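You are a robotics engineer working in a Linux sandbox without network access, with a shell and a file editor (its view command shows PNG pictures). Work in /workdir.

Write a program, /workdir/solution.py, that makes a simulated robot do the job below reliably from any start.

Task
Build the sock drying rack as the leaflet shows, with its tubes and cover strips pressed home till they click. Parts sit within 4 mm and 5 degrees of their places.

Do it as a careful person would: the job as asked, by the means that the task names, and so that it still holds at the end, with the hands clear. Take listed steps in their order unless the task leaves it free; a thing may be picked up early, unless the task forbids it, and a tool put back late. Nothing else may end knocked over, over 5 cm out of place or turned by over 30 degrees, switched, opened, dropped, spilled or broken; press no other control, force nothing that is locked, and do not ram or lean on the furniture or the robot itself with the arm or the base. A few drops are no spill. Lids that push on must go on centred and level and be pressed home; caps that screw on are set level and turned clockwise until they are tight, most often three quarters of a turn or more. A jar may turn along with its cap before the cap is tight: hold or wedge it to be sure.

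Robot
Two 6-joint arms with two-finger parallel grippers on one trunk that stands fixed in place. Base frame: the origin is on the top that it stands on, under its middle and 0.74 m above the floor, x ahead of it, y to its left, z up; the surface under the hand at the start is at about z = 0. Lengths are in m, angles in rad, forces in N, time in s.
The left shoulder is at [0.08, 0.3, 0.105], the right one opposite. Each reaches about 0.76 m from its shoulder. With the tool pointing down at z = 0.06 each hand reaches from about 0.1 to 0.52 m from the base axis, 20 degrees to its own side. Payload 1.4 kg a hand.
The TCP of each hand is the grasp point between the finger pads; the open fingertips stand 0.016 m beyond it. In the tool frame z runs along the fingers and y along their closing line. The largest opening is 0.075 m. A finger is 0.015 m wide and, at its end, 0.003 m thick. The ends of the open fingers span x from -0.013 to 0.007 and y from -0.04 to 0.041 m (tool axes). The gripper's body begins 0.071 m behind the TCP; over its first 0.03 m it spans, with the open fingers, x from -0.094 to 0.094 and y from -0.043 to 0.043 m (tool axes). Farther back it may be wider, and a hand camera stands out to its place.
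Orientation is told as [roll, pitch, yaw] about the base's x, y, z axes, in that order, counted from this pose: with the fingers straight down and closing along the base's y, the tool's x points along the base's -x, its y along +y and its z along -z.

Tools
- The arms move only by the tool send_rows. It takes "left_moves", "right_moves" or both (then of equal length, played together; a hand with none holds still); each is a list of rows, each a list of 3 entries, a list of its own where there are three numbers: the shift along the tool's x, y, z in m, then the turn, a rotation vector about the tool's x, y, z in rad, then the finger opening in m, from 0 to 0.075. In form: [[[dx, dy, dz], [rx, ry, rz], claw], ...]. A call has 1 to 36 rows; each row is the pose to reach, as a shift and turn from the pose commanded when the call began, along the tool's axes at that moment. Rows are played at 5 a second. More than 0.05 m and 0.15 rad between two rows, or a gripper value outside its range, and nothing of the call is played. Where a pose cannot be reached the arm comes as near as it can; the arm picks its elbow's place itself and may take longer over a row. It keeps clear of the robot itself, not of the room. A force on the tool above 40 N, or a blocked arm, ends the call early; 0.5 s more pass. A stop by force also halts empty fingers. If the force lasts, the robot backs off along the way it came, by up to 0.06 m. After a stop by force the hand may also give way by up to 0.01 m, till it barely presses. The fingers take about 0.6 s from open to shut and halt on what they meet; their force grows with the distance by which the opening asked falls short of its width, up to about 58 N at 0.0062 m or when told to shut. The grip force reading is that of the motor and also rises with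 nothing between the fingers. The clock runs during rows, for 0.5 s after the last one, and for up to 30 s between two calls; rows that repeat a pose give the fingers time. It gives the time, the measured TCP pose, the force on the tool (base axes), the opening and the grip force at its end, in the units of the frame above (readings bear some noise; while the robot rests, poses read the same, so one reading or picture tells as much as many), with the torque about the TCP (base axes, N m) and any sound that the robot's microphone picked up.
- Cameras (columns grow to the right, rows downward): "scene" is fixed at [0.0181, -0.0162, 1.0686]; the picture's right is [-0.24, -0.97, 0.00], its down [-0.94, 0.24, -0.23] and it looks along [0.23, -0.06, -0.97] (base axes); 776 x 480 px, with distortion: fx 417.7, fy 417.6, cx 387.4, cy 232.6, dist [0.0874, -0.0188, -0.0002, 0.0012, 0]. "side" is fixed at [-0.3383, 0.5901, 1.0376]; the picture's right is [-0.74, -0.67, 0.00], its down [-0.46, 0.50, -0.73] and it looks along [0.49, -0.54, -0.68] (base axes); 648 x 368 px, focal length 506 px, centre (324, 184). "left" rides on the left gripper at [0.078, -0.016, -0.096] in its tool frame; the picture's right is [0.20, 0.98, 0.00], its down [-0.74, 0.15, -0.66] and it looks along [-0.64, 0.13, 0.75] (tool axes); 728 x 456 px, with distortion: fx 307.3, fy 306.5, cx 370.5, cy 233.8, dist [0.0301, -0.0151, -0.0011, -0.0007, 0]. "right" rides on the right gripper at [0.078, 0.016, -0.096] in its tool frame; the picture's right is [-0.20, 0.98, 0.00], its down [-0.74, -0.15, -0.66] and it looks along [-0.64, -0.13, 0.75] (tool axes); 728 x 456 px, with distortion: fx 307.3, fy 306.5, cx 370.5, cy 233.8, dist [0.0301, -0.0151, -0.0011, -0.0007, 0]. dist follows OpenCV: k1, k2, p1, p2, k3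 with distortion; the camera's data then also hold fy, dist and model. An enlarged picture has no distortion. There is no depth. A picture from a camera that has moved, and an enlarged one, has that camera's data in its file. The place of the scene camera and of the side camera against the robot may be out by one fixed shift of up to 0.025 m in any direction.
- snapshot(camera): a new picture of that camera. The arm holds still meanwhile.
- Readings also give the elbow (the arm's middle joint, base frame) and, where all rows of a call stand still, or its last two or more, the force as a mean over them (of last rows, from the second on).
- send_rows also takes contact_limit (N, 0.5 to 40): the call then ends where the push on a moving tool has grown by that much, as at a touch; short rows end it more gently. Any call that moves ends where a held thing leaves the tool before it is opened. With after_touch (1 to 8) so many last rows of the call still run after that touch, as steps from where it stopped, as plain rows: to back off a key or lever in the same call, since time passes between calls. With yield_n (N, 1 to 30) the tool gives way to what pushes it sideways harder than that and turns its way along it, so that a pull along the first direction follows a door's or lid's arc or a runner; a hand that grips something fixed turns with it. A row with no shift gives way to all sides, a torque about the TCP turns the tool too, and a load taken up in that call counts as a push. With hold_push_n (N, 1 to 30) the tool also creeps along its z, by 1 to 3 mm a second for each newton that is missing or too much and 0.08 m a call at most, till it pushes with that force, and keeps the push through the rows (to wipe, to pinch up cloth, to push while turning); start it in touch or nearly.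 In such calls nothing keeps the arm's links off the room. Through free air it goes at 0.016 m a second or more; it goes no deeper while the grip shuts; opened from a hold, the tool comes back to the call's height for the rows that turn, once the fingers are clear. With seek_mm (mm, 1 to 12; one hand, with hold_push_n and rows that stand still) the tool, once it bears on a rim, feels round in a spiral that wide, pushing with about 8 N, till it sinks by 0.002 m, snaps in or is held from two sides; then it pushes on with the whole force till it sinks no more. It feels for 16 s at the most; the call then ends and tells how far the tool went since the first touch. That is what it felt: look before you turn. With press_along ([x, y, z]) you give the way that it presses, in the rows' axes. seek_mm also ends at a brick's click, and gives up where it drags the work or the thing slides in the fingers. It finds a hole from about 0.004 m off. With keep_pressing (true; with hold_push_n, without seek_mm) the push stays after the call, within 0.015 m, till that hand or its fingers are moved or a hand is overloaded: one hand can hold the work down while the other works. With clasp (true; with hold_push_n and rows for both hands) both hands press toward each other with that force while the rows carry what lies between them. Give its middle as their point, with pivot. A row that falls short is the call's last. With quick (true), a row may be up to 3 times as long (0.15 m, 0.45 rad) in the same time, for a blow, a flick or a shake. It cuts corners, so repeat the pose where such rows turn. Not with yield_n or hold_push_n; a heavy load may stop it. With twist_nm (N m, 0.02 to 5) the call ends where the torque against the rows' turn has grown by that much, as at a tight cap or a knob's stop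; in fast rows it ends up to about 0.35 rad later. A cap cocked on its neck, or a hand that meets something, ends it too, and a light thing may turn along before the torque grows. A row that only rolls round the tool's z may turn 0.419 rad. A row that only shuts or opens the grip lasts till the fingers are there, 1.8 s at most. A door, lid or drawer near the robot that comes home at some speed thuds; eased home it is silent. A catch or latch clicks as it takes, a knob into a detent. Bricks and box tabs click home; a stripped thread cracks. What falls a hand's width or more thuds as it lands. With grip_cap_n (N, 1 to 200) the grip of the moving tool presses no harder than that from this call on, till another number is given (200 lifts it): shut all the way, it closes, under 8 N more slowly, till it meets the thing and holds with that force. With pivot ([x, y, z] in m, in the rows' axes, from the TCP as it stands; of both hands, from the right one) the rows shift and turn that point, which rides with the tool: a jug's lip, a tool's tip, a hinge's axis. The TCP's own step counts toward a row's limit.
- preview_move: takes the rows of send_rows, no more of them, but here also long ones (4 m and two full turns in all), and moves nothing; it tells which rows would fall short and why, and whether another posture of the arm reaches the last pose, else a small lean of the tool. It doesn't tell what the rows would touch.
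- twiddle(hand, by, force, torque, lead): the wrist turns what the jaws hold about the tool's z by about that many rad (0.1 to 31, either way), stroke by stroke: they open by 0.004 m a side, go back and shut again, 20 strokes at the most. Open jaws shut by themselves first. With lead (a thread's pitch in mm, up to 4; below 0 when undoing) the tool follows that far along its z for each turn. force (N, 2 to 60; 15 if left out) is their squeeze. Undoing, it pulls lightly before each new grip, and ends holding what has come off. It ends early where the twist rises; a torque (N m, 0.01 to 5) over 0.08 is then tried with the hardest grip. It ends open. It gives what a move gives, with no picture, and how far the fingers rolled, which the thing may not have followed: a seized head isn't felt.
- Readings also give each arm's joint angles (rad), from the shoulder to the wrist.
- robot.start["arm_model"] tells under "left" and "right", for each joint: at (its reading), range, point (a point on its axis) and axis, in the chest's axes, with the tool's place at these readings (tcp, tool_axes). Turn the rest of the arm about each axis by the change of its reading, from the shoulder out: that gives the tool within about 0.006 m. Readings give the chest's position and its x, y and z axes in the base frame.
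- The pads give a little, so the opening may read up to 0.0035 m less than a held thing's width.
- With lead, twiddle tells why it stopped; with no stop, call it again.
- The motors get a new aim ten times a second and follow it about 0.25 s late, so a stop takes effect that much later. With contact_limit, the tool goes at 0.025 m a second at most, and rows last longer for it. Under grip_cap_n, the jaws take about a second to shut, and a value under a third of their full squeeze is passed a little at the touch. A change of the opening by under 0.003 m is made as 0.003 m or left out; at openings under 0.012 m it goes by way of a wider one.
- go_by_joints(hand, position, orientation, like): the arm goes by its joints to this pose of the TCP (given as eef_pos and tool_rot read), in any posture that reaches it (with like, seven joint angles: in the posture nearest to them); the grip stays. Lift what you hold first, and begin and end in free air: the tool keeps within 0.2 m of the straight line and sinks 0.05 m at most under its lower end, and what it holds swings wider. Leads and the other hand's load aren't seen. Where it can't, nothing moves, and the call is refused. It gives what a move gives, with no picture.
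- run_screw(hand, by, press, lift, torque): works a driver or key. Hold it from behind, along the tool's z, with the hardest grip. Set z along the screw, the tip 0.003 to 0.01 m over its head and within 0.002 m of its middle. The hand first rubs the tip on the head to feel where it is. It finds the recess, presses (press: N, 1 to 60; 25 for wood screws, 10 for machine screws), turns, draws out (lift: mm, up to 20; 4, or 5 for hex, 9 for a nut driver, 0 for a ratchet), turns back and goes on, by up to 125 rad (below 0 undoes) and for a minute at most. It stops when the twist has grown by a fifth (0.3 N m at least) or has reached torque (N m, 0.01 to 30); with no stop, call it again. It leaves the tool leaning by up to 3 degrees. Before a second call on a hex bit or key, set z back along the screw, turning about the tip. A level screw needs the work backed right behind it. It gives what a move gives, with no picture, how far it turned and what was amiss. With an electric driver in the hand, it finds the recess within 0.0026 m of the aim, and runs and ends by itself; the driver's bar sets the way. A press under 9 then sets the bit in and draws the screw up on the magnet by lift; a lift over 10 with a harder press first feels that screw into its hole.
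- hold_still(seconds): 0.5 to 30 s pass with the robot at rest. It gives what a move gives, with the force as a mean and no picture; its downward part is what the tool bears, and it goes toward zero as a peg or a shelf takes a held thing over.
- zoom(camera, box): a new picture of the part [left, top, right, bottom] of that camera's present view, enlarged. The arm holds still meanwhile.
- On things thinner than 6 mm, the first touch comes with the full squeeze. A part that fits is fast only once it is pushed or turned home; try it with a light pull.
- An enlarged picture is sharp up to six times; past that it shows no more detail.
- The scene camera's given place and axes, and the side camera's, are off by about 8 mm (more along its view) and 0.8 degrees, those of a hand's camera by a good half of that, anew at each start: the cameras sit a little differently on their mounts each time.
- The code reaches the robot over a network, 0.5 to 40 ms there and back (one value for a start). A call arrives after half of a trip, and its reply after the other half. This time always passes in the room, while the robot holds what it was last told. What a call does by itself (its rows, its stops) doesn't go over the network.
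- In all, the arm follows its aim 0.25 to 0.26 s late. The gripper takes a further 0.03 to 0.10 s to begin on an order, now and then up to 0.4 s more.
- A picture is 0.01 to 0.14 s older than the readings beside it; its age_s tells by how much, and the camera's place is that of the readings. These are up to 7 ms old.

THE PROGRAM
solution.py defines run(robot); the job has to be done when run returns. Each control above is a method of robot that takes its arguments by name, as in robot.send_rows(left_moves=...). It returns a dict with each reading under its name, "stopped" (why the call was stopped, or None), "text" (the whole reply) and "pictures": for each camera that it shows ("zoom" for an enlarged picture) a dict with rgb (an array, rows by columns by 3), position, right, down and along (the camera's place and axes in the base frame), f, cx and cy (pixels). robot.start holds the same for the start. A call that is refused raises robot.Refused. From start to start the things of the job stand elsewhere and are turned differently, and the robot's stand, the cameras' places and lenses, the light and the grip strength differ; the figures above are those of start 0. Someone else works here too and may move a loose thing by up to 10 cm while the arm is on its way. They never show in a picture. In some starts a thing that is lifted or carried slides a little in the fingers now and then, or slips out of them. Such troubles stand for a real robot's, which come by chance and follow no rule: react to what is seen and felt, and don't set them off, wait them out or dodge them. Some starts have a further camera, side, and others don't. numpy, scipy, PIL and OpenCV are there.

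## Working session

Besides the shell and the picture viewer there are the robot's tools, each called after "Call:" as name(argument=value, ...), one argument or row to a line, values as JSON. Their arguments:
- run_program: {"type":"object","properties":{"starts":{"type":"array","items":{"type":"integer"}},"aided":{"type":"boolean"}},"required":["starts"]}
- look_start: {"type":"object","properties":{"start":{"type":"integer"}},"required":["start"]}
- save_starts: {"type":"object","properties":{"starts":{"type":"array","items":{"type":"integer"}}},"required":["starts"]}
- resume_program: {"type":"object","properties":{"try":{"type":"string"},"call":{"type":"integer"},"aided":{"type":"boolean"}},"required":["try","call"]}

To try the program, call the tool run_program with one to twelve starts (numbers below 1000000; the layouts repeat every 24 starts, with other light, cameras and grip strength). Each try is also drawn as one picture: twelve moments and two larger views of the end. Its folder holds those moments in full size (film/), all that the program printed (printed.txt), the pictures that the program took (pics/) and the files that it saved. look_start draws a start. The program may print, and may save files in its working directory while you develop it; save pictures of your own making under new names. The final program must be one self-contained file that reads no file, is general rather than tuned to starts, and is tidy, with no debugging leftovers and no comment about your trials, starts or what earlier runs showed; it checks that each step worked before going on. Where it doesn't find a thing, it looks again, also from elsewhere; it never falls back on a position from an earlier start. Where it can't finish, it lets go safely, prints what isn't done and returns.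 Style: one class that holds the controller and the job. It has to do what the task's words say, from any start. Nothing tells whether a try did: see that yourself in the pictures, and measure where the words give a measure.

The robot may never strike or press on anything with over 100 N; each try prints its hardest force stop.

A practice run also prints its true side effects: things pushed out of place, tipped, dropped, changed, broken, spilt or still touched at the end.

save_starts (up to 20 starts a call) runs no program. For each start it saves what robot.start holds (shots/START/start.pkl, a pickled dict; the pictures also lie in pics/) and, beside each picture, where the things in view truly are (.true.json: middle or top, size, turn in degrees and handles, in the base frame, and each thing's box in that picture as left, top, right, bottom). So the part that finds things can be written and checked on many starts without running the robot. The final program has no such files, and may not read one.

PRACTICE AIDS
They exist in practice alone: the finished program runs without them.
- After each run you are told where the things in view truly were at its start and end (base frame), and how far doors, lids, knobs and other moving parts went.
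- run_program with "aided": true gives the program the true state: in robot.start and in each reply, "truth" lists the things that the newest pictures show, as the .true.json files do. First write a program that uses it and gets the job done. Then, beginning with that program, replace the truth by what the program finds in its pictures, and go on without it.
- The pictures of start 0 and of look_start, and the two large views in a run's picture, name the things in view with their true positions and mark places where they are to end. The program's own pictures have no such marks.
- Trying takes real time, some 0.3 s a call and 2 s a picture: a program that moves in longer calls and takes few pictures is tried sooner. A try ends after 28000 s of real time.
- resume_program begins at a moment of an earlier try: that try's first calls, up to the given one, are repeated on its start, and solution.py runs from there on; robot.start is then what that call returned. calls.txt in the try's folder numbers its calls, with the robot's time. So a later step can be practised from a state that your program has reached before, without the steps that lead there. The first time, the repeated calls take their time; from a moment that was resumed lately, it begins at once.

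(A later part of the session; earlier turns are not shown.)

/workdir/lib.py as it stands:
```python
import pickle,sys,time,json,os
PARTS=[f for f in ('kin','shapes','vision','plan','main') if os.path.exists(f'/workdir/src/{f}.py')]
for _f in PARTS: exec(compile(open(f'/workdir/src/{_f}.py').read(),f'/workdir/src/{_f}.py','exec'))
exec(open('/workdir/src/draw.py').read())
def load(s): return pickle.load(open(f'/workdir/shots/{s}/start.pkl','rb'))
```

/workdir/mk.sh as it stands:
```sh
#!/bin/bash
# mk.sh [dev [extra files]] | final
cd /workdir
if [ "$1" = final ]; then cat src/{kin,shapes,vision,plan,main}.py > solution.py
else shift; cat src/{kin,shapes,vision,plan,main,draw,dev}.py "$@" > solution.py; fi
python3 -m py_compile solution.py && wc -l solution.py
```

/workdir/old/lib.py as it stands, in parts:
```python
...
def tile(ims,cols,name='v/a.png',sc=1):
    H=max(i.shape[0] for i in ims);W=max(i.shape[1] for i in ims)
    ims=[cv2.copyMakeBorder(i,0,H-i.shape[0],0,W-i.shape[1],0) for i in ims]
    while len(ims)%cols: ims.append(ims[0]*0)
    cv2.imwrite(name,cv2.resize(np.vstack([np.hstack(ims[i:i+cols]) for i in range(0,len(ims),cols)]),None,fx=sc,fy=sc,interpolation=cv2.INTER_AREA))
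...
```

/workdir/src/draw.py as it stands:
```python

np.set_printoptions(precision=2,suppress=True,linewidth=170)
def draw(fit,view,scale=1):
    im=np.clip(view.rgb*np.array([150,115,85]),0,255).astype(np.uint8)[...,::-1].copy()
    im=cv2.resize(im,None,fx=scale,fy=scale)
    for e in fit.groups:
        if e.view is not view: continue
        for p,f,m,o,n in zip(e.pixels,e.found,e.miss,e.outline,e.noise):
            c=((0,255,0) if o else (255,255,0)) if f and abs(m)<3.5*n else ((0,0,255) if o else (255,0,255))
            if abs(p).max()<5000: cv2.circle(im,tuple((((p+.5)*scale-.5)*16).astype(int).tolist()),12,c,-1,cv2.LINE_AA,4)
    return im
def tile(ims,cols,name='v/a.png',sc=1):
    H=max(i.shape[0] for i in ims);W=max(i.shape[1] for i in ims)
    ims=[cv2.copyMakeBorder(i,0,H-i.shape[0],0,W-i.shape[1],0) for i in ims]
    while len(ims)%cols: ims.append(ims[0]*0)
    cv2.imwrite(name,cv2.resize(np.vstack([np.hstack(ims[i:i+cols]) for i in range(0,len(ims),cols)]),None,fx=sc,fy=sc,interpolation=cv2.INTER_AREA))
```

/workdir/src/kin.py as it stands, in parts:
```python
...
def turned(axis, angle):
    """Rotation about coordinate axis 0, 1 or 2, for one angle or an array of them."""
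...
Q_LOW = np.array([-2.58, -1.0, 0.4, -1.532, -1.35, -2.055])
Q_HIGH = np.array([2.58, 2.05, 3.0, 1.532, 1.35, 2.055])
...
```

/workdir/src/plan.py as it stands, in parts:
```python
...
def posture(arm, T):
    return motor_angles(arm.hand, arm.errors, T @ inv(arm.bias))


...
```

View /workdir/v/a.png

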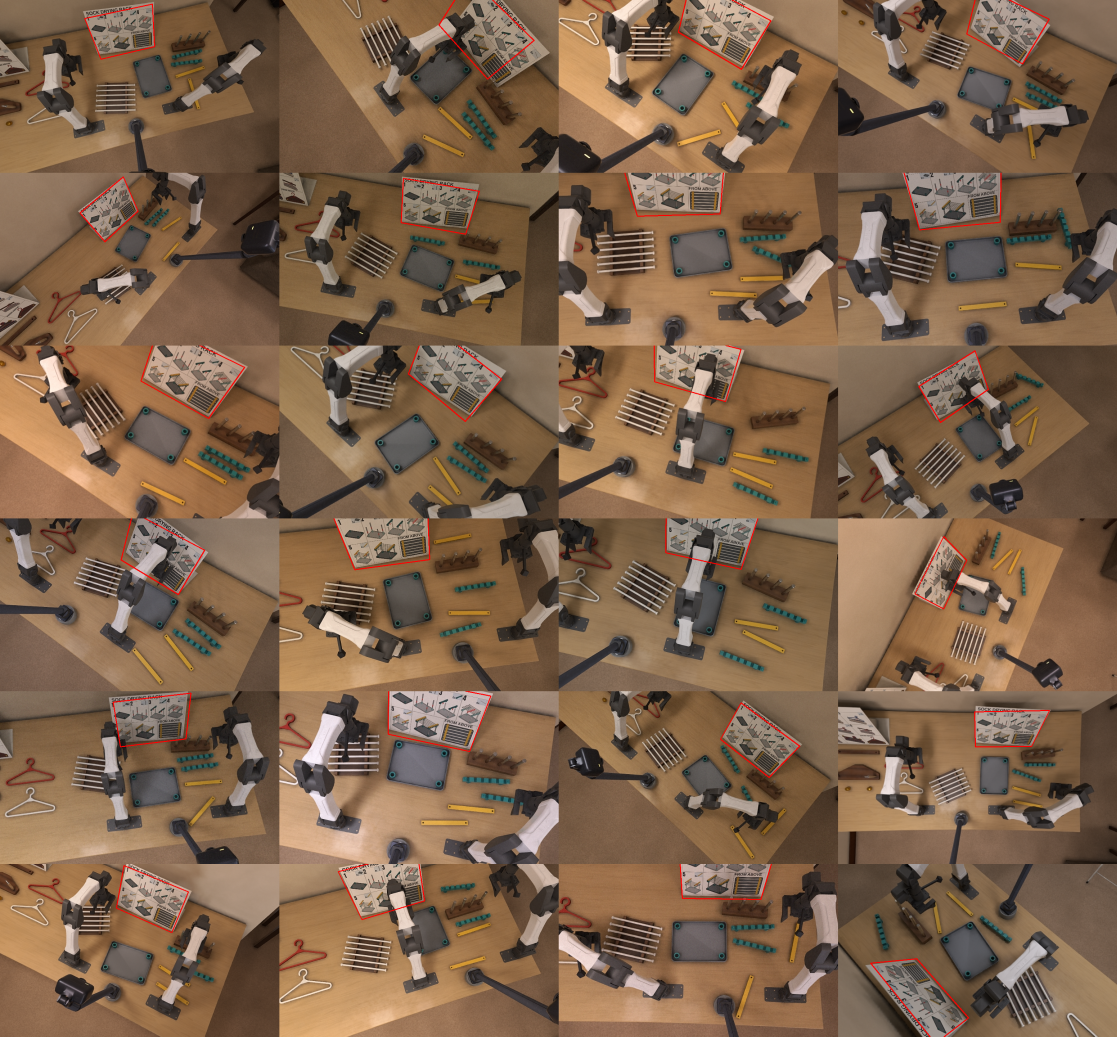

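Call:
run_program(
  starts=[7],
  aided=true,
)

```text
start 7: the program ran to its end; ended at 0 s after 0 calls; force stops 0; side effects: none; picture: runs/009_start7/film.png
truly, at the start (base frame, m): rack base middle [0.345, -0.034, 0.017], turned -90.0 degrees; notched rail middle [0.452, -0.489, 0.024], turned -88.0 degrees; notched rail middle [0.413, -0.302, 0.024], turned -1.0 degrees; drying rod middle [0.302, 0.312, 0.023], turned -111.0 degrees; drying rod middle [0.334, 0.3, 0.023], turned -111.0 degrees; drying rod middle [0.366, 0.288, 0.023], turned -111.0 degrees; drying rod middle [0.398, 0.276, 0.023], turned -111.0 degrees; drying rod middle [0.429, 0.264, 0.023], turned -111.0 degrees; drying rod middle [0.461, 0.252, 0.023], turned -111.0 degrees; upright tube middle [0.48, -0.243, 0.085], turned -92.0 degrees; upright tube middle [0.479, -0.302, 0.085], turned -91.0 degrees; upright tube middle [0.478, -0.362, 0.085], turned -91.0 degrees; upright tube middle [0.477, -0.422, 0.085], turned -91.0 degrees; cover strip middle [0.12, -0.042, 0.005], turned 179.0 degrees; cover strip middle [0.278, -0.326, 0.005], turned -10.0 degrees; rod rest middle [0.382, 0.282, 0.013], turned -111.0 degrees
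truly, at the end (base frame, m): rack base middle [0.345, -0.034, 0.017], turned -90.0 degrees; notched rail middle [0.452, -0.489, 0.024], turned -88.0 degrees; notched rail middle [0.413, -0.302, 0.024], turned -1.0 degrees; drying rod middle [0.302, 0.312, 0.023], turned -111.0 degrees; drying rod middle [0.334, 0.3, 0.023], turned -111.0 degrees; drying rod middle [0.366, 0.288, 0.023], turned -111.0 degrees; drying rod middle [0.398, 0.276, 0.023], turned -111.0 degrees; drying rod middle [0.429, 0.264, 0.023], turned -111.0 degrees; drying rod middle [0.461, 0.252, 0.023], turned -111.0 degrees; upright tube middle [0.48, -0.243, 0.085], turned -92.0 degrees; upright tube middle [0.479, -0.302, 0.085], turned -91.0 degrees; upright tube middle [0.478, -0.362, 0.085], turned -91.0 degrees; upright tube middle [0.477, -0.422, 0.085], turned -91.0 degrees; cover strip middle [0.12, -0.042, 0.005], turned 179.0 degrees; cover strip middle [0.278, -0.326, 0.005], turned -10.0 degrees; rod rest middle [0.382, 0.282, 0.013], turned -111.0 degrees
^
  File "solution.py", line 1031, in rise
    self.glide(arm, shifted(max(0.3 - where(arm.tool)[2, 3], 0) * UP) @ where(arm.tool), 0.015)
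    ~~~~~~~~~~^^^^^^^^^^^^^^^^^^^^^^^^^^^^^^^^^^^^^^^^^^^^^^^^^^^^^^^^^^^^^^^^^^^^^^^^^^^^^^^^^
  File "solution.py", line 1288, in g
    r=f(self,*a,**k)
  File "solution.py", line 1002, in glide
    return self.play(arm, list(path + lead) + [path[-1] + lead[-1]])
           ~~~~~~~~~^^^^^^^^^^^^^^^^^^^^^^^^^^^^^^^^^^^^^^^^^^^^^^^^
  File "solution.py", line 975, in play
    raise RuntimeError("a pose is out of reach")
RuntimeError: a pose is out of reach

real 0 cpu 0
```

```bash
cd /workdir && cat > sub.py <<'EOF'
def sub(f,*pairs):
    p=f'/workdir/src/{f}.py';s=open(p).read()
    for a,b in zip(pairs[::2],pairs[1::2]):
        assert s.count(a)==1,(s.count(a),a)
        s=s.replace(a,b)
    open(p,'w').write(s)
EOF
python3 - <<'EOF'
from sub import sub
sub('plan','''    for _ in range(4):
        excess = np.nan_to_num(posture(arm, T)[..., 3] - Q_HIGH[3] + 0.05, nan=0.12)
        swing = turned(2, yaw) @ turned(1, -0.8 * np.clip(excess, 0, 0.25)) @ turned(2, -yaw)
        T[..., :3, :3] = (swing @ T)[..., :3, :3]
    return posture(arm, T)''','''    for _ in range(9):
        q = posture(arm, T)
        excess = np.nan_to_num(np.maximum(q[..., 3] - Q_HIGH[3], (Q_LOW[2] - q[..., 2]) / 3) + 0.04, nan=0.15)
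        if np.all(excess < 0.002):
            break
        swing = turned(2, yaw) @ turned(1, -0.8 * np.clip(excess, 0, 0.25)) @ turned(2, -yaw)
        T[..., :3, :3] = (swing @ T)[..., :3, :3]
    return q''')
EOF
./mk.sh dev
```

```text
1309 solution.py
```

Call:
run_program(
  starts=[7],
  aided=true,
)

```text
start 7: the program ran to its end; ended at 1089 s after 407 calls; force stops 0; side effects: none; picture: runs/010_start7/film.png
truly, at the start (base frame, m): rack base middle [0.345, -0.034, 0.017], turned -90.0 degrees; notched rail middle [0.452, -0.489, 0.024], turned -88.0 degrees; notched rail middle [0.413, -0.302, 0.024], turned -1.0 degrees; drying rod middle [0.302, 0.312, 0.023], turned -111.0 degrees; drying rod middle [0.334, 0.3, 0.023], turned -111.0 degrees; drying rod middle [0.366, 0.288, 0.023], turned -111.0 degrees; drying rod middle [0.398, 0.276, 0.023], turned -111.0 degrees; drying rod middle [0.429, 0.264, 0.023], turned -111.0 degrees; drying rod middle [0.461, 0.252, 0.023], turned -111.0 degrees; upright tube middle [0.48, -0.243, 0.085], turned -92.0 degrees; upright tube middle [0.479, -0.302, 0.085], turned -91.0 degrees; upright tube middle [0.478, -0.362, 0.085], turned -91.0 degrees; upright tube middle [0.477, -0.422, 0.085], turned -91.0 degrees; cover strip middle [0.12, -0.042, 0.005], turned 179.0 degrees; cover strip middle [0.278, -0.326, 0.005], turned -10.0 degrees; rod rest middle [0.382, 0.282, 0.013], turned -111.0 degrees
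truly, at the end (base frame, m): rack base middle [0.345, -0.034, 0.017], turned -91.0 degrees; notched rail middle [0.347, 0.078, 0.174], turned -91.0 degrees; notched rail middle [0.345, -0.146, 0.174], turned -91.0 degrees; drying rod middle [0.335, -0.036, 0.189], turned 86.0 degrees; drying rod middle [0.295, -0.034, 0.183], turned 89.0 degrees; drying rod middle [0.37, -0.032, 0.189], turned 93.0 degrees; drying rod middle [0.261, -0.035, 0.183], turned 89.0 degrees; drying rod middle [0.397, -0.037, 0.183], turned 89.0 degrees; drying rod middle [0.431, -0.033, 0.183], turned 89.0 degrees; upright tube middle [0.27, 0.078, 0.086], turned -80.0 degrees; upright tube middle [0.422, 0.077, 0.086], turned -45.0 degrees; upright tube middle [0.268, -0.145, 0.086], turned -91.0 degrees; upright tube middle [0.42, -0.147, 0.086], turned -92.0 degrees; cover strip middle [0.348, 0.077, 0.204], turned -90.0 degrees; cover strip middle [0.344, -0.145, 0.202], turned 89.0 degrees
real 899 cpu 34
```

```bash
cd /workdir; wc runs/010_start7/log.txt; ls runs/010_start7/pics | wc -l; head -135 runs/010_start7/log.txt | cut -c1-210 | tr -s ' '
```

```text
  588  8691 45631 runs/010_start7/log.txt
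224
[1 4s] glide [ 2.4 -0.1 -1.4 -3.5 -578.9 1.2] F [-3.3, -0.2, -4.7] gap 0.0751
[2 7s] glide [ 1.5 -0.1 1.1 -352. -437.1 1.1] F [1.5, 0.2, -3.9] gap 0.0751
[6 18s] fit 1 scene: base 0.95/219
[6 18s] base [-1.2 1.5 0. -0. -0. -2.4] +- [ 4.4 4.4 0. 0.3 0.3 11.7]
[6 18s] scene [-3.6 -2.5 21.7 -1.7 4.3 -6.2] +- [ 5.4 4.5 1.6 2.4 4.3 11. ]
[7 18s] fit 2 scene: rail 0.95/146
[7 18s] rail [-0.6 -0.2 -0. -0.1 -0.1 -4.4] +- [0.1 0. 0. 0.3 0.3 0.7]
[8 18s] fit 3 scene: rail 0.85/149
[8 18s] rail [ 0.4 -1.8 -0. -0. 0. 44.8] +- [0.1 0.1 0. 0.3 0.3 0.9]
[9 18s] fit 4 scene: strip 0.84/81
[9 18s] strip [ -1. -0.4 -0. 0. 0. -17.9] +- [0.1 0.1 0. 0.3 0.3 1.8]
[10 18s] fit 5 scene: strip 0.76/164
[10 18s] strip [ 0.3 1.5 -0. -0. -0. -7.1] +- [0.1 0. 0. 0.3 0.3 0.6]
[11 18s] fit 6 scene: rod 0.90/594
[11 18s] rod [ 0. 0. -0. -0. 0.4 -0.2] +- [0.4 0.2 0.3 0.2 1.5 2.2]
[11 18s] rod [ 0. -0. -0. 0. 0.3 -0.1] +- [0.4 0.2 0.3 0.2 1.5 2.2]
[11 18s] rod [-0.1 -0. -0. -0. 0.2 0.1] +- [0.5 0.2 0.3 0.2 1.5 2.2]
[11 18s] rod [-0.1 0. -0.1 -0. 0.5 0.1] +- [0.5 0.2 0.3 0.2 1.5 2.2]
[12 18s] fit 7 scene: holder 0.03/63 tube 0.74/381
[12 18s] tube [-0.2 0.2 -0. -8.9 5.4 -0. ] +- [0.4 0.4 0.3 3.7 3.2 0.2]
[12 18s] tube [ 0.3 -0.2 -0. -7.2 2.2 0. ] +- [0.4 0.4 0.3 3.7 3. 0.2]
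[12 18s] tube [ 0.1 -0.1 -0. 3.6 -2.3 0. ] +- [0.3 0.4 0.3 3.5 2.7 0.2]
[12 18s] tube [-0.1 0. -0. -2.2 -3.8 0. ] +- [0.3 0.5 0.3 4. 2.7 0.2]
[12 18s] fit 8 scene: base 0.95/275 holder 0.90/216 rail 0.97/585 rod 0.89/680 strip 0.83/275 tube 0.88/748
[12 18s] tube [-0.4 0.2 -0. 11.2 -2.3 0. ] +- [0.3 0.4 0.3 3.1 2.2 0.2]
[12 18s] tube [-0.3 0.2 -0. 1.3 2.8 0. ] +- [0.3 0.4 0.3 3.2 2. 0.2]
[12 18s] tube [-0.2 0. -0. 2.9 3.3 0. ] +- [0.2 0.4 0.3 3.4 2. 0.2]
[12 18s] scene [-2.1 -4.4 -2.3 -5.6 1.1 -1. ] +- [2.8 2.2 0.7 1. 1.9 5.2]
[12 18s] base true [345. -34. 17.] tilt 0 est-true [ 1.6 -3.6 0. ]
[12 18s] rail true [ 413. -302. 24.] tilt 0 est-true [ 3.1 -2.7 -0.5]
[12 18s] rail true [ 452. -489. 24.] tilt 0 est-true [ 4.3 -2.2 -0.5]
[12 18s] strip true [ 278. -326. 5.] tilt 0 est-true [ 3.1 -4.3 -0. ]
[12 18s] strip true [120. -42. 5.] tilt 0 est-true [ 1.4 -4.2 -0. ]
[12 18s] rest@[381.3 279.1 -0. ]
[12 18s] rod true [461. 252. 23.] tilt 8 est-true [-0.2 -2.8 -0. ]
[12 18s] rod true [429. 264. 23.] tilt 8 est-true [-0. -2.8 -0. ]
[12 18s] rod true [398. 276. 23.] tilt 8 est-true [-0.8 -2.8 -0.1]
[12 18s] rod true [366. 288. 23.] tilt 8 est-true [-0.6 -2.9 -0.1]
[12 18s] rod true [334. 300. 23.] tilt 8 est-true [-0.5 -3. -0.1]
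[12 18s] rod true [302. 312. 23.] tilt 8 est-true [-0.3 -3.1 -0.1]
[12 18s] holder@[ 481.9 -335. 16. ]
[12 18s] tube true [ 477. -422. 85.] tilt 0 est-true [ 4. -3.1 -0. ]
[12 18s] tube true [ 478. -362. 85.] tilt 0 est-true [ 3.8 -3.1 -0. ]
[12 18s] tube true [ 479. -302. 85.] tilt 0 est-true [ 3.6 -3.1 -0. ]
[12 18s] tube true [ 480. -243. 85.] tilt 0 est-true [ 3.1 -2.3 -0. ]
[12 18s] leaflet@[532.5 22.5 0. ]
[12 18s] fit 9 left: finger 0.96/112
[12 18s] left [ 0.1 3.5 1. 1.5 -2.1 -7.9] +- [0.8 0.4 0.3 3.8 5.2 2.5]
[12 18s] errors left 0 [0. 0. 0. 0. 0. 0. 0. 1. 1. 6. 6. 0. 0. 0. 0. 0. 0. 0. 0. 0. 0. 0. 0. 0.]
[12 18s] fit 10 right: finger 0.77/112
[12 18s] right [ 6.2 -3.6 -0.5 2.5 4.1 5.9] +- [0.7 0.5 0.3 4.5 5.2 2.8]
[12 18s] errors right 0 [0. 0. 0. 0. 0. 0. 0. 1. 1. 6. 6. 0. 0. 0. 0. 0. 0. 0. 0. 0. 0. 0. 0. 0.]
[12 18s] ==== PICK right tube [ 481. -425.1 85. ] grasp [ 0. 0. 85.] 33.0
[15 39s] settle [-1.3 -0.9 -3.4 2.1 4.6 0.3]
[16 39s] fit 11 right: rail 1.00/89
[16 39s] link [ -6.6 -4. -4.6 -11.9 -29.1 53.8] +- [0.5 1.2 0.7 7.7 4.7 5. ]
[16 39s] tube [ 0. 0. 0. 0. -0. -0.] +- [ 2. 2. 0.3 17.5 17.5 0.2]
[16 39s] tube true [ 477. -422. 85.] tilt 0 est-true [ 4. -3.1 -0. ]
[17 41s] glide [ 1.3 1. 5.5 -0.1 -12.4 0.6] F [0.3, -0.6, 1.8] gap 0.0461
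[19 44s] glide [ 0.6 0.8 -3.1 1. 4.2 1.1] F [-4.6, 1.8, -2.7] gap 0.0145
[20 44s] fit 12 right: rail 1.00/67
[20 44s] link [ 0.5 -0.4 -0.7 1.1 -2.6 1.2] +- [0.8 1.4 0.8 8.4 6.4 5.5]
[20 44s] grip [0. 0. 0. 0. 0. 0.] +- [ 2. 0.4 2. 10.5 34.9 10.5]
[20 44s] tube true [ 477. -423. 145.] tilt 0 est-true [ 3.5 -1.8 1.3]
[20 44s] ==== PLACE tube [-112. -76. 6.]
[24 64s] settle [ 0.4 0.2 -1.4 -3. 4.3 -0.6]
[26 64s] fit 13 right: base 0.94/36 rail 0.96/77 | scene: base 0.96/192 rail 0.90/20 strip 0.85/61
[26 64s] link [ 2.9 2.8 0.6 6.5 1.3 -7.6] +- [0.4 0.2 0.6 2.1 4.7 1. ]
[26 64s] grip [0. 0. 0. 0. 0. 0.] +- [ 2. 0.4 2. 10.5 34.9 10.5]
[26 64s] base [-0. -0.1 0. 0. 0. 0.2] +- [0.1 0.1 0. 0.3 0.3 0.6]
[26 64s] base true [345. -34. 17.] tilt 0 est-true [ 1.7 -3.6 0. ]
[26 64s] tube true [ 418. -145. 118.] tilt 1 est-true [ 2.4 -2.1 0.5]
[26 64s] misplaced [-2.5 1.6 32.5 -2.2 2.4 32.5]
[29 78s] settle [ 1.5 -0. 0.9 -0.7 -5.6 -5.4]
[31 78s] fit 14 right: base 0.93/28 rail 0.94/70 | scene: base 0.94/196 rail 0.95/19 strip 0.85/62
[31 78s] link [ 0. 0.2 0.2 0.8 0.5 -0.6] +- [0.4 0.2 0.6 2.2 5.2 1.1]
[31 78s] grip [0. 0. 0. 0. 0. 0.] +- [ 2. 0.4 2. 10.5 34.9 10.5]
[31 78s] base [ 0. 0. 0. 0. 0. -0.1] +- [0.1 0.1 0. 0.3 0.3 0.6]
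[31 78s] base true [345. -34. 17.] tilt 0 est-true [ 1.7 -3.5 0. ]
[31 78s] tube true [ 422. -148. 123.] tilt 0 est-true [ 2.2 -1.5 -0.3]
[31 78s] misplaced [ 2.1 0. 36.7 1.8 0.1 36.7]
[34 91s] settle [ 0.4 0.2 1.7 1.1 -1.7 -1. ]
[36 91s] fit 15 right: base 0.96/28 holder 0.88/34 rail 0.96/70 tube 0.96/315 | scene: base 0.93/199 rail 0.90/20 rod 0.89/196 strip 0.82/62 tube 0.88/8
[36 91s] link [ 0.1 0.4 -0.5 -0.4 -0.9 -0.6] +- [0.2 0.1 0.3 1.1 1.2 0.7]
[36 91s] grip [ 1.2 -0.4 0.3 3.2 -3.8 -2.6] +- [ 0.9 0.2 1. 6.7 14.9 8.9]
[36 91s] base [ 0. -0. 0. 0. 0. 0.2] +- [0.1 0.1 0. 0.3 0.3 0.6]
[36 91s] base true [345. -34. 17.] tilt 0 est-true [ 1.7 -3.5 0. ]
[36 91s] tube true [ 420. -147. 124.] tilt 1 est-true [ 1.7 -2.7 -0.8]
[36 91s] misplaced [-0.3 -0.2 37.1 -0.7 -0.1 37.1]
[37 94s] glide [-0.2 0. 4.5 -1.2 -5.4 -1.9] F [0.0, 0.2, 1.5] gap 0.0145
[38 96s] press 6 [-1.4 0.7 -0.4 -6.2 4.9 2.8] F [-0.23, -0.14, 3.89]
[39 98s] press 12 [-1.7 -0.2 -1.3 -7. 9.8 0.8] F [1.66, 1.4, 10.75]
[40 100s] press 18 [-3.8 -0.3 -2.9 -9.3 18.5 4.2] F [1.37, 0.83, 17.05]
[41 102s] TEXT send_rows ['heard: snap']
[41 102s] press 25 [ -6.7 -1.2 -10.3 -18.5 42.1 5.9] F [0.28, 0.64, 21.95]
[42 105s] press 32 [ -7.4 -1.5 -11.5 -21.1 46.7 7.8] F [0.19, 1.47, 29.9]
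[45 112s] glide [ 0.2 -0.5 -0.5 2.8 -0.9 -5.4] F [1.0, -0.5, -3.6] gap 0.0455
[46 112s] fit 16 right: base 0.94/64 holder 0.95/43 rail 0.98/143 tube 0.92/369
[46 112s] link [ 0.1 -1.2 1.1 0.2 -0.1 2.9] +- [0.1 0.1 0.1 0.5 1. 0.4]
[46 112s] tube [-0.2 -0.3 -0. 3.1 2.2 -0. ] +- [ 0.2 1.2 0.3 12.2 1.9 17.5]
[46 112s] tube true [ 420. -147. 86.] tilt 0 est-true [ 3.1 -2.7 0. ]
[46 112s] ==== PLACED tube [-0. -0.6 80. ]
[48 121s] ==== PICK right tube [ 481.8 -365.1 85. ] grasp [ 0. 0. 85.] 33.0
[51 136s] settle [-0.8 0.1 1.5 1.6 -1.6 0.4]
[52 136s] fit 17 right: holder 0.91/56 rail 0.93/101 tube 0.96/266
[52 136s] link [-0.8 0.2 0.4 -1.6 -0.7 1.1] +- [0.2 0.1 0.1 0.9 1.5 0.6]
[52 136s] tube [-0.2 -0.7 -0. 6.7 -1.2 -0. ] +- [ 0.2 1.4 0.3 13. 2. 0.2]
[52 136s] tube true [ 478. -362. 85.] tilt 0 est-true [ 5. -3.4 -0. ]
[53 138s] glide [-2.5 -0.9 4.6 0.6 -2.2 -2.2] F [-1.9, -1.7, 1.8] gap 0.0455
[55 141s] glide [-0.1 -0.3 -1.8 3.2 7.5 -0.4] F [-4.4, 1.8, -3.7] gap 0.0148
[56 141s] fit 18 right: holder 0.92/37 rail 0.96/82 tube 0.96/230
[56 141s] link [-0.1 0.5 0.2 0.4 0.1 -1.1] +- [0.2 0.1 0.1 0.9 1.6 0.6]
[56 141s] grip [ 1.7 -0.5 0.6 -2. -17.7 2.4] +- [ 1.1 0.2 1.3 6.6 16.7 9.1]
[56 141s] tube true [ 478. -364. 146.] tilt 1 est-true [ 4.1 -2.7 -0.3]
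[56 141s] ==== PLACE tube [-112. 76. 6.]
[61 164s] settle [ 0.9 0.1 -0.3 -3.3 2.6 -1.3]
[63 164s] fit 19 right: base 0.99/114 holder 0.88/51 rail 0.92/266 rod 0.90/71 strip 0.86/93 tube 0.99/228 | scene: base 0.92/147 holder 0.93/14 rail 1.00/8 rod 0.62/90 tube 0.92/64
[63 164s] link [ 1.1 0.2 -0.6 0.4 -2.6 -3. ] +- [0.1 0.1 0.2 0.4 0.9 0.3]
[63 164s] grip [-0.1 -0. -0. 5.1 4.2 -3.3] +- [ 1. 0.2 1.3 6.6 16.7 9.1]
[63 164s] base [-0. 0.2 0. 0. -0. -0.6] +- [0.1 0.1 0. 0.3 0.3 0.5]
[63 164s] base true [345. -34. 17.] tilt 0 est-true [ 1.5 -3.6 0.1]
[63 164s] tube true [ 268. -146. 122.] tilt 1 est-true [ 2.1 -3.3 -0.3]
[63 164s] misplaced [-0.4 -0.8 35.6 -0.2 -0.1 35.6]
[64 167s] glide [-0.7 0.2 1.1 1.4 -1.5 0.1] F [-0.2, 2.1, 1.1] gap 0.0148
[65 168s] press 6 [-1.2 -0.2 0.6 -0.7 1.1 2. ] F [0.06, 1.01, 3.29]
[66 170s] press 12 [-1.8 -0.4 -0.4 -3. 4.8 2.9] F [0.35, 1.64, 9.15]
[67 172s] press 18 [ -3.4 -1.6 -3.1 -13.7 17.1 4.5] F [0.29, 1.81, 15.48]
[68 174s] TEXT send_rows ['heard: snap']
[68 174s] press 25 [ -5.2 -2.4 -6.9 -19. 27.3 4.3] F [0.86, 2.19, 20.52]
[69 177s] press 32 [ -5.9 -2.9 -7.5 -20.3 30.1 3.8] F [1.62, 1.16, 25.75]
[72 183s] glide [ 1.5 -0.7 2. 6.9 -8.6 -2.5] F [1.1, -0.5, -2.0] gap 0.0458
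[73 183s] fit 20 right: base 0.97/140 holder 0.87/52 rail 0.94/298 rod 0.92/110 strip 0.90/116 tube 0.97/174
[73 183s] link [-0.2 -0.7 1.1 1.5 -0.4 3.5] +- [0.1 0.1 0.1 0.4 0.7 0.2]
[73 183s] tube [-0.1 -0.2 -0.1 1.2 2.6 -0. ] +- [ 0.2 1.2 0.3 11.9 1.8 17.5]
[73 183s] tube true [ 268. -146. 86.] tilt 0 est-true [ 2.6 -3.2 -0. ]
```

View /workdir/runs/010_start7/film.png

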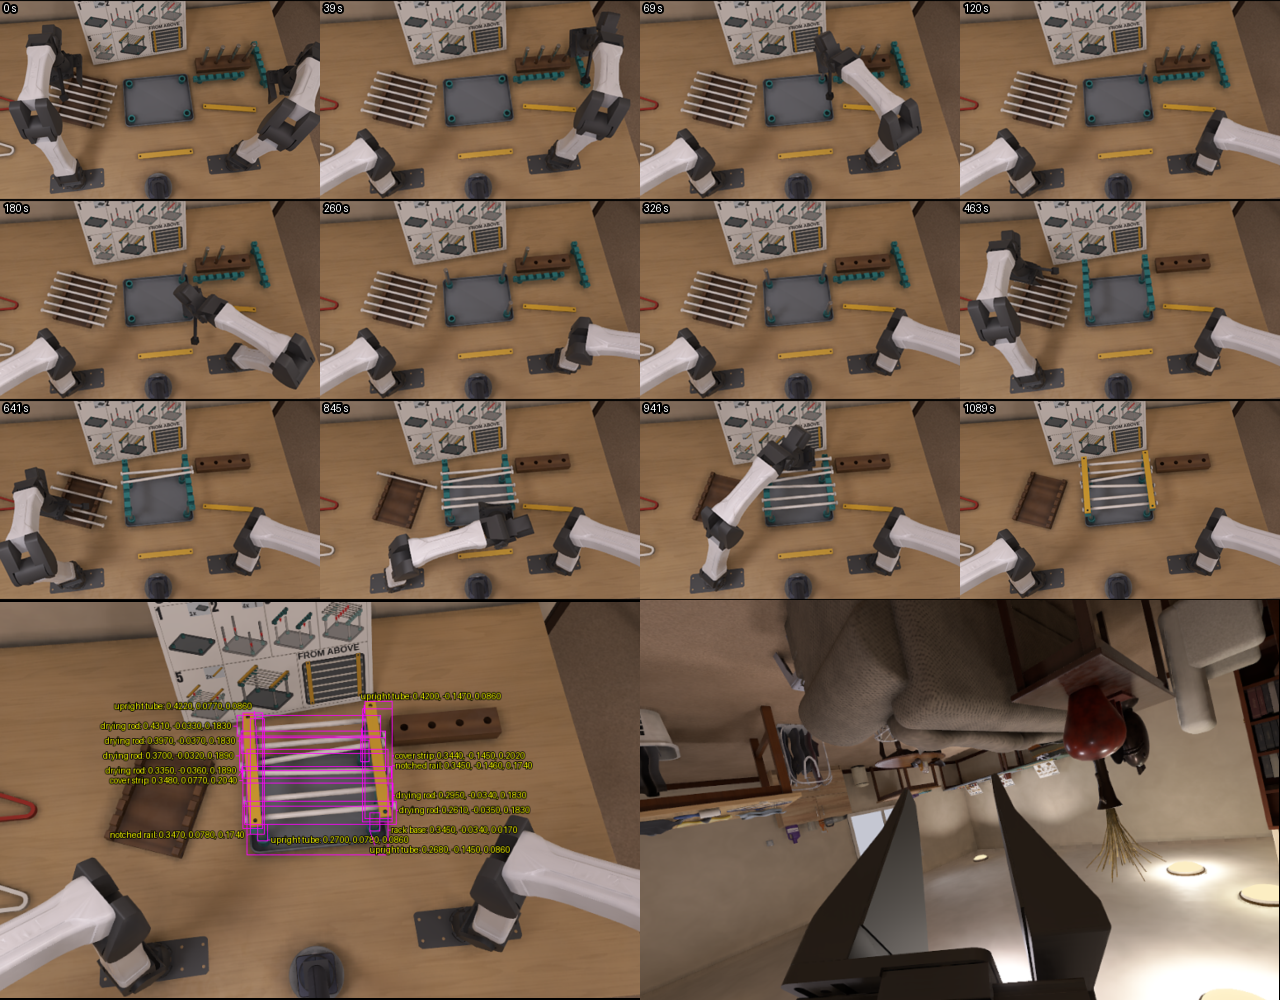

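```bash
cd /workdir
sed -n '200,600p' runs/010_start7/log.txt | grep -v ' base \[\|base true\|settle' | cut -c1-170 | tr -s ' ' | sed 's/+-.*//' | head -150
```

```text
[123 316s] fit 28 right: base 0.93/181 holder 0.45/47 rail 0.93/185 rod 0.61/388 strip 1.00/30 tube 0.96/327
[123 316s] link [-1.2 -1. 1.3 1.4 0.9 1.3] 
[123 316s] tube [ 0.1 -0.5 -0. 5.3 -0.3 -0. ] 
[123 316s] tube true [270. 78. 86.] tilt 0 est-true [ 1.9 -3.2 0.1]
[123 316s] ==== PLACED tube [ 0.3 -0.9 80. ]
[125 326s] ==== PICK right rail [ 416.1 -304.7 23.5] grasp [20. 0. 33.] 23.0
[130 345s] fit 29 right: base 0.84/131 holder 0.98/55 rail 0.97/77 rod 0.75/68 strip 0.93/203 tube 0.83/262
[130 345s] link [ 2. -0. -0.9 -1.2 -1.2 1.9] 
[130 345s] rail [-0.3 -0.2 -0. -0. 0.1 -2.8] 
[130 345s] rail true [ 413. -302. 24.] tilt 0 est-true [ 3.4 -3.1 -0.5]
[131 347s] glide [ 1.9 -1.1 3.4 1.6 -9.4 -4.2] F [0.9, -0.7, 1.8] gap 0.0418
[133 350s] glide [ 0.9 -1.2 -7.1 1. 22.3 -2.2] F [0.1, 0.3, -3.7] gap 0.0194
[134 350s] fit 30 right: base 0.79/92 holder 1.00/31 rail 0.97/64 rod 0.78/125 strip 0.94/197 tube 0.92/155
[134 350s] link [-0.9 -0.2 1.1 2.1 -0.8 -1.3] 
[134 350s] grip [-0.3 -0.5 0.9 -1.9 1.2 7.1] 
[134 350s] rail true [ 417. -302. 68.] tilt 1 est-true [ 2.9 -2.5 -0.3]
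[134 350s] ==== PLACE rail [-112. 0. 149.2]
[140 370s] fit 31 right: base 0.93/67 holder 0.96/74 rail 0.93/179 tube 0.97/120 | scene: base 0.95/190 rail 0.81/31 rod 0.83/227 strip 0.88/78 tube 0.96/254
[140 370s] link [-0.3 0.7 -0.8 -0.6 3.2 -1.9] 
[140 370s] grip [-0.1 -0. 0.1 -3.1 -2.5 -3. ] 
[140 370s] rail true [ 342. -147. 200.] tilt 1 est-true [ 3.4 -3. 0.3]
[140 370s] misplaced [-0.3 -0.7 27.4 -0.3 -0. 27.8]
[141 372s] glide [ 0.3 1. 1.3 3.1 -2.4 1.4] F [4.7, 2.2, 4.3] gap 0.0194
[144 376s] glide [ -0.3 -0.5 2.9 6.5 -15.7 -1.5] F [-4.4, -2.1, -4.5] gap 0.0423
[145 376s] fit 32 right: base 0.91/32 holder 0.97/102 rail 0.96/205 tube 0.99/92
[145 376s] link [-0.4 -0.2 0.2 0.3 0.3 2.1] 
[145 376s] rail [ 1. 0.4 0.3 -2.6 2.5 -0.3] 
[145 376s] rail true [ 343. -146. 174.] tilt 0 est-true [ 3.8 -3.1 -1. ]
[145 376s] ==== PLACED rail [-1. -0.5 23.8]
[146 383s] ==== PICK right rail [ 456.3 -491.2 23.5] grasp [ 0. 0. 33.] 45.0
[150 398s] fit 33 right: holder 0.78/51 rail 0.87/97
[150 398s] link [ 1. -0.6 -0.7 -0.8 -2.9 -0.6] 
[150 398s] rail [-0.2 -0.4 -0. -0. 0. 1.1] 
[150 398s] rail true [ 452. -489. 24.] tilt 0 est-true [ 4.1 -2.7 -0.5]
[151 400s] glide [ 0.3 0.1 5.3 -2.4 -8.1 2.9] F [-0.7, -0.6, 1.8] gap 0.0423
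[153 403s] glide [-1.6 1.6 -8. 12.3 21.7 0.7] F [-0.6, -0.6, -3.1] gap 0.0194
[154 403s] fit 34 right: holder 0.84/50 rail 0.70/98
[154 403s] link [ 1.3 -1.1 -0.2 -0. 2.6 2.7] 
[154 403s] grip [ 1. -0.5 -0.7 5.7 3.7 -3.4] 
[154 403s] rail true [ 450. -489. 67.] tilt 1 est-true [ 4.4 -1. 0.9]
[154 403s] ==== PLACE rail [112. 0. 149.2]
[161 426s] fit 35 right: rail 0.74/145 tube 1.00/73 | scene: base 0.97/78 holder 0.98/53 rail 0.99/134 rod 0.85/101 tube 0.98/82
[161 426s] link [-0.2 -0. -0.7 -7.6 2.3 -1.4] 
[161 426s] grip [ 2.7 -0.2 2. -5.2 1.3 -1.5] 
[161 426s] rail true [345. 78. 193.] tilt 0 est-true [ 1.2 -3. -0.2]
[161 426s] misplaced [-0.8 0. 20.4 -0.8 1.5 19.5]
[166 439s] fit 36 right: rail 0.71/128 tube 0.97/72 | scene: base 1.00/78 holder 0.94/53 rail 0.98/134 rod 0.88/104 tube 0.98/87
[166 439s] link [-0.2 0.3 -0.6 1.1 1.7 1.9] 
[166 439s] grip [-0. -0.1 -0. -1.5 -0.5 2.3] 
[166 439s] rail true [346. 77. 196.] tilt 0 est-true [ 1.4 -2.5 0.7]
[166 439s] misplaced [ 0.4 0.2 24.1 0.4 0.1 23.5]
[167 441s] glide [-0.9 1.5 2.4 4.8 -2.7 0.1] F [2.7, 7.6, 6.8] gap 0.0191
[170 445s] glide [ 1.8 3.3 -0.4 45.7 -23.6 -1. ] F [2.1, 7.2, 4.9] gap 0.042
[171 445s] fit 37 right: base 0.88/33 holder 1.00/22 rail 0.95/155 tube 0.97/101
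[171 445s] link [ 1.8 1.1 1.1 8.5 -1.2 -8.2] 
[171 445s] rail [ -0.3 1.2 -0.9 -13.7 3. 1.6] 
[171 445s] rail true [347. 78. 174.] tilt 0 est-true [-0.4 -2.1 -1.9]
[171 445s] ==== PLACED rail [ 0.3 -1.6 22.6]
[173 455s] ==== PICK left rod [429. 261.2 23. ] grasp [0. 0. 6.] 0.0
[177 472s] fit 38 left: 
[177 472s] link [ 0. 0. 0. -0. 0. 0.] 
[177 472s] rod [ 0. 0. 0. -0. 0. -0.] 
[177 472s] rod true [429. 264. 23.] tilt 8 est-true [-0. -2.8 -0. ]
[178 474s] glide [ 0.9 0.5 4.4 2. -9.8 -1.1] F [-0.1, 0.7, 1.9] gap 0.0281
[180 477s] glide [-0.4 0.7 -4.7 0.6 15.7 2.1] F [0.0, -0.6, -2.8] gap 0.0084
[181 477s] fit 39 left: 
[181 477s] link [ 0. 0. 0. -0. 0. 0.] 
[181 477s] grip [0. 0. 0. 0. 0. 0.] 
[181 477s] rod true [431. 263. 65.] tilt 8 est-true [-2.7 -0.7 0.8]
[181 477s] ==== PLACE rod [ 0. -51. 182.]
[188 501s] fit 40 left: base 0.87/69 rail 0.72/36 strip 0.92/209 | scene: base 0.92/52 rail 0.86/88 strip 0.79/43
[188 501s] link [ -3.2 0.9 3. 13.6 -19.4 1.3] 
[188 501s] grip [0. 0. 0. 0. 0. 0.] 
[188 501s] rod true [400. -42. 201.] tilt 41 est-true [-1.1 -0. 2.4]
[188 501s] misplaced [ 2.6 -3.4 18.4 -0.8 -3.3 24.1]
[193 514s] fit 41 left: base 0.90/69 rail 0.82/22 strip 0.91/186 | scene: base 0.81/54 rail 0.90/91 strip 0.86/42
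[193 514s] link [0.3 0.1 0.5 1.7 0.3 1.2] 
[193 514s] grip [0. 0. 0. 0. 0. 0.] 
[193 514s] rod true [399. -38. 199.] tilt 42 est-true [-1.2 -0.1 2.2]
[193 514s] misplaced [-0.5 0.7 19.1 -0.3 0.7 19.2]
[194 516s] glide [ 0.7 2.2 10. 8.6 -17.9 7.7] F [-0.5, -6.4, 5.0] gap 0.0084
[197 520s] glide [ -0.4 0.9 8. -25. -13.2 0.2] F [-3.5, 7.8, -4.7] gap 0.0284
[198 520s] fit 42 left: base 0.90/48 rail 0.89/82 strip 0.82/137
[198 520s] link [-1.4 -1. -2.8 -8.4 0.2 2.3] 
[198 520s] rod [ 0. 0. 0. 0. 0. -0.] 
[198 520s] rod true [397. -37. 183.] tilt 34 est-true [ 1.2 -1.9 -0.9]
[198 520s] ==== PLACED rod [0. 0. 0.]
[200 530s] ==== PICK left rod [365.4 285.1 22.9] grasp [0. 0. 6.] 0.0
[204 547s] fit 43 left: 
[204 547s] link [ 0. 0. 0. -0. -0. 0.] 
[204 547s] rod [ 0. 0. 0. -0. 0. -0.] 
[204 547s] rod true [367. 288. 23.] tilt 11 est-true [-1.6 -2.9 -0.1]
[205 548s] glide [ 0.6 0.2 0.5 -0.2 -3.8 -2.9] F [0.7, 0.7, 2.2] gap 0.0284
[207 552s] glide [-0.7 0.2 -5.2 -1.2 11.1 1.3] F [-0.5, -0.2, -2.7] gap 0.0087
[208 552s] fit 44 left: 
[208 552s] link [ 0. 0. 0. 0. -0. -0.] 
[208 552s] grip [0. 0. 0. 0. 0. 0.] 
[208 552s] rod true [364. 290. 64.] tilt 10 est-true [ 5. -5. 0.9]
[208 552s] ==== PLACE rod [ 0. -17. 182.]
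[215 574s] fit 45 left: base 0.90/99 rail 0.82/22 strip 0.75/59 | scene: base 0.61/51 rail 0.87/69 strip 0.68/25
[215 574s] link [-0.5 -0.3 -1. -5.4 2. 0.6] 
[215 574s] grip [0. 0. 0. 0. 0. 0.] 
[215 574s] rod true [362. -38. 207.] tilt 39 est-true [ 1.6 -2. -0.8]
[215 574s] misplaced [-0.8 -1.2 23.7 -0.9 -1.2 24.6]
[220 588s] fit 46 left: base 0.90/98 holder 0.87/47 rail 0.88/8 rod 0.51/39 strip 0.59/58 tube 0.95/130 | scene: base 0.56/54 holder 0.69/13 rail 0.87/67 rod 0.58/175 s
[220 588s] link [-0.1 -0.4 1.3 2.1 -2.1 -0.7] 
[220 588s] grip [-0.4 0.5 -0.3 -2.1 27.9 3.9] 
[220 588s] rod true [364. -36. 201.] tilt 38 est-true [ 2.6 -2.2 -0.9]
[220 588s] misplaced [-0.4 0.6 20.5 4.1 0.7 15.5]
[225 601s] fit 47 left: base 0.86/98 holder 0.88/56 rail 0.86/21 rod 0.57/23 strip 0.69/65 tube 0.93/138 | scene: base 0.57/54 holder 0.85/13 rail 0.89/72 rod 0.62/178 
[225 601s] link [-0.9 0.2 -1. 0.8 -2. 3.2] 
[225 601s] grip [ -0.1 -0.1 -0.4 0.5 -13.4 -5.1] 
[225 601s] rod true [363. -37. 206.] tilt 39 est-true [ 2.2 -2.7 -0.4]
[225 601s] misplaced [ 1.2 -0.9 21.8 -0.4 -0.8 25.3]
[230 615s] fit 48 left: base 0.87/98 holder 0.91/44 rail 0.00/3 rod 0.54/35 strip 0.66/53 tube 0.94/129 | scene: base 0.58/50 holder 0.85/13 rail 0.87/70 rod 0.54/185 s
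[230 615s] link [-0.1 -0.4 0.5 -0.2 -1. 0.4] 
[230 615s] grip [ 0.2 0. 0.4 -0.2 3.8 0.5] 
[230 615s] rod true [362. -36. 200.] tilt 38 est-true [ 3.2 -2.3 -1.6]
[230 615s] misplaced [ 0.3 0.6 17.4 0.6 0.6 15.2]
[231 617s] glide [ 0.3 -1.4 0.5 0.1 -0.3 3.4] F [0.5, -6.6, 4.0] gap 0.0087
[234 621s] glide [ -0.3 1. 5.3 -17.2 -9.2 1. ] F [-1.8, 5.8, -4.3] gap 0.0278
[235 621s] fit 49 left: base 0.90/97 holder 0.82/34 rail 0.94/85 rod 0.10/61 strip 0.77/82 tube 0.89/121
[235 621s] link [-0. 0.4 -1.2 -0.7 -0.7 0.7] 
[235 621s] rod [ 0. 0. 0. 0. -0. -0.] 
[235 621s] rod true [369. -37. 189.] tilt 12 est-true [-4.2 -1.9 -6.9]
[235 621s] ==== PLACED rod [-0. -0. 0.]
[237 630s] ==== PICK left rod [301.7 308.9 22.9] grasp [0. 0. 6.] 0.0
[241 646s] fit 50 left: rod 0.62/205
[241 646s] link [ 2.1 1.8 1.6 -0.3 8.2 -2.3] 
[241 646s] rod [-1.2 -0.2 -0. 0. 0. 0. ] 
[241 646s] rod true [301. 313. 23.] tilt 11 est-true [ 0.4 -5.2 -0.1]
[242 648s] glide [-1.8 -0.1 -0.4 -3.4 -2.3 -2.2] F [-0.2, 0.8, 2.9] gap 0.0278
[244 651s] glide [-1.6 -0.4 -2.3 0.7 1.9 0.1] F [-0.8, 0.6, -2.4] gap 0.0087
[245 651s] fit 51 left: rod 0.70/175
[245 651s] link [-0.2 -0.9 -0.1 0.2 -3.1 -4.7] 
[245 651s] grip [-0. 0.1 -0.3 -0.5 8. 3.5] 
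[245 651s] rod true [299. 314. 67.] tilt 12 est-true [ 0.9 -6.4 0.9]
[245 651s] ==== PLACE rod [ 0. 17. 182.]
[252 673s] fit 52 left: base 0.89/98 holder 0.94/36 rail 0.89/28 rod 0.19/62 strip 0.85/27 tube 0.88/120 | scene: base 0.29/14 holder 0.79/14 rail 0.73/95 rod 0.47/280 
[252 673s] link [-1.7 0.7 0. 2.2 1. 7.2] 
[252 673s] grip [-2.1 -0.2 -1.9 1. 10.7 -6.6] 
[252 673s] rod true [329. -40. 202.] tilt 37 est-true [ 1.8 -2.6 1.4]
[252 673s] misplaced [-0.1 -3.8 22.3 -0.6 -3.8 20.4]
[257 687s] fit 53 left: base 0.95/98 holder 0.92/38 rail 0.74/19 rod 0.26/61 strip 0.73/26 tube 0.87/118 | scene: base 0.27/15 holder 0.79/14 rail 0.70/93 rod 0.46/279 
[257 687s] link [-0.2 -0.3 0.3 2.3 -1.2 0.1] 
[257 687s] grip [ 0.1 -0. -0. 0.2 -4.2 -0. ] 
[257 687s] rod true [329. -36. 202.] tilt 37 est-true [ 2.3 -3.2 0.7]
[257 687s] misplaced [ 0.6 -0.3 20.4 -0.6 -0.3 20.8]
[258 689s] glide [-0.1 -0.1 2.4 0.7 1.2 3.8] F [0.2, -3.4, 4.1] gap 0.0087
[261 693s] glide [ 0.8 0.8 5.6 -17.2 -7.3 1.8] F [-1.9, 6.1, -3.4] gap 0.0278
```

```bash
cd /workdir && python3 - <<'EOF'
import cv2,numpy as np
from lib import tile
r=lambda n:cv2.imread(f'runs/010_start7/fits/{n:03d}.jpg')
tile([r(46),r(52),np.hstack([r(49),r(50)])],1)
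EOF
```

```text
(no output)
```

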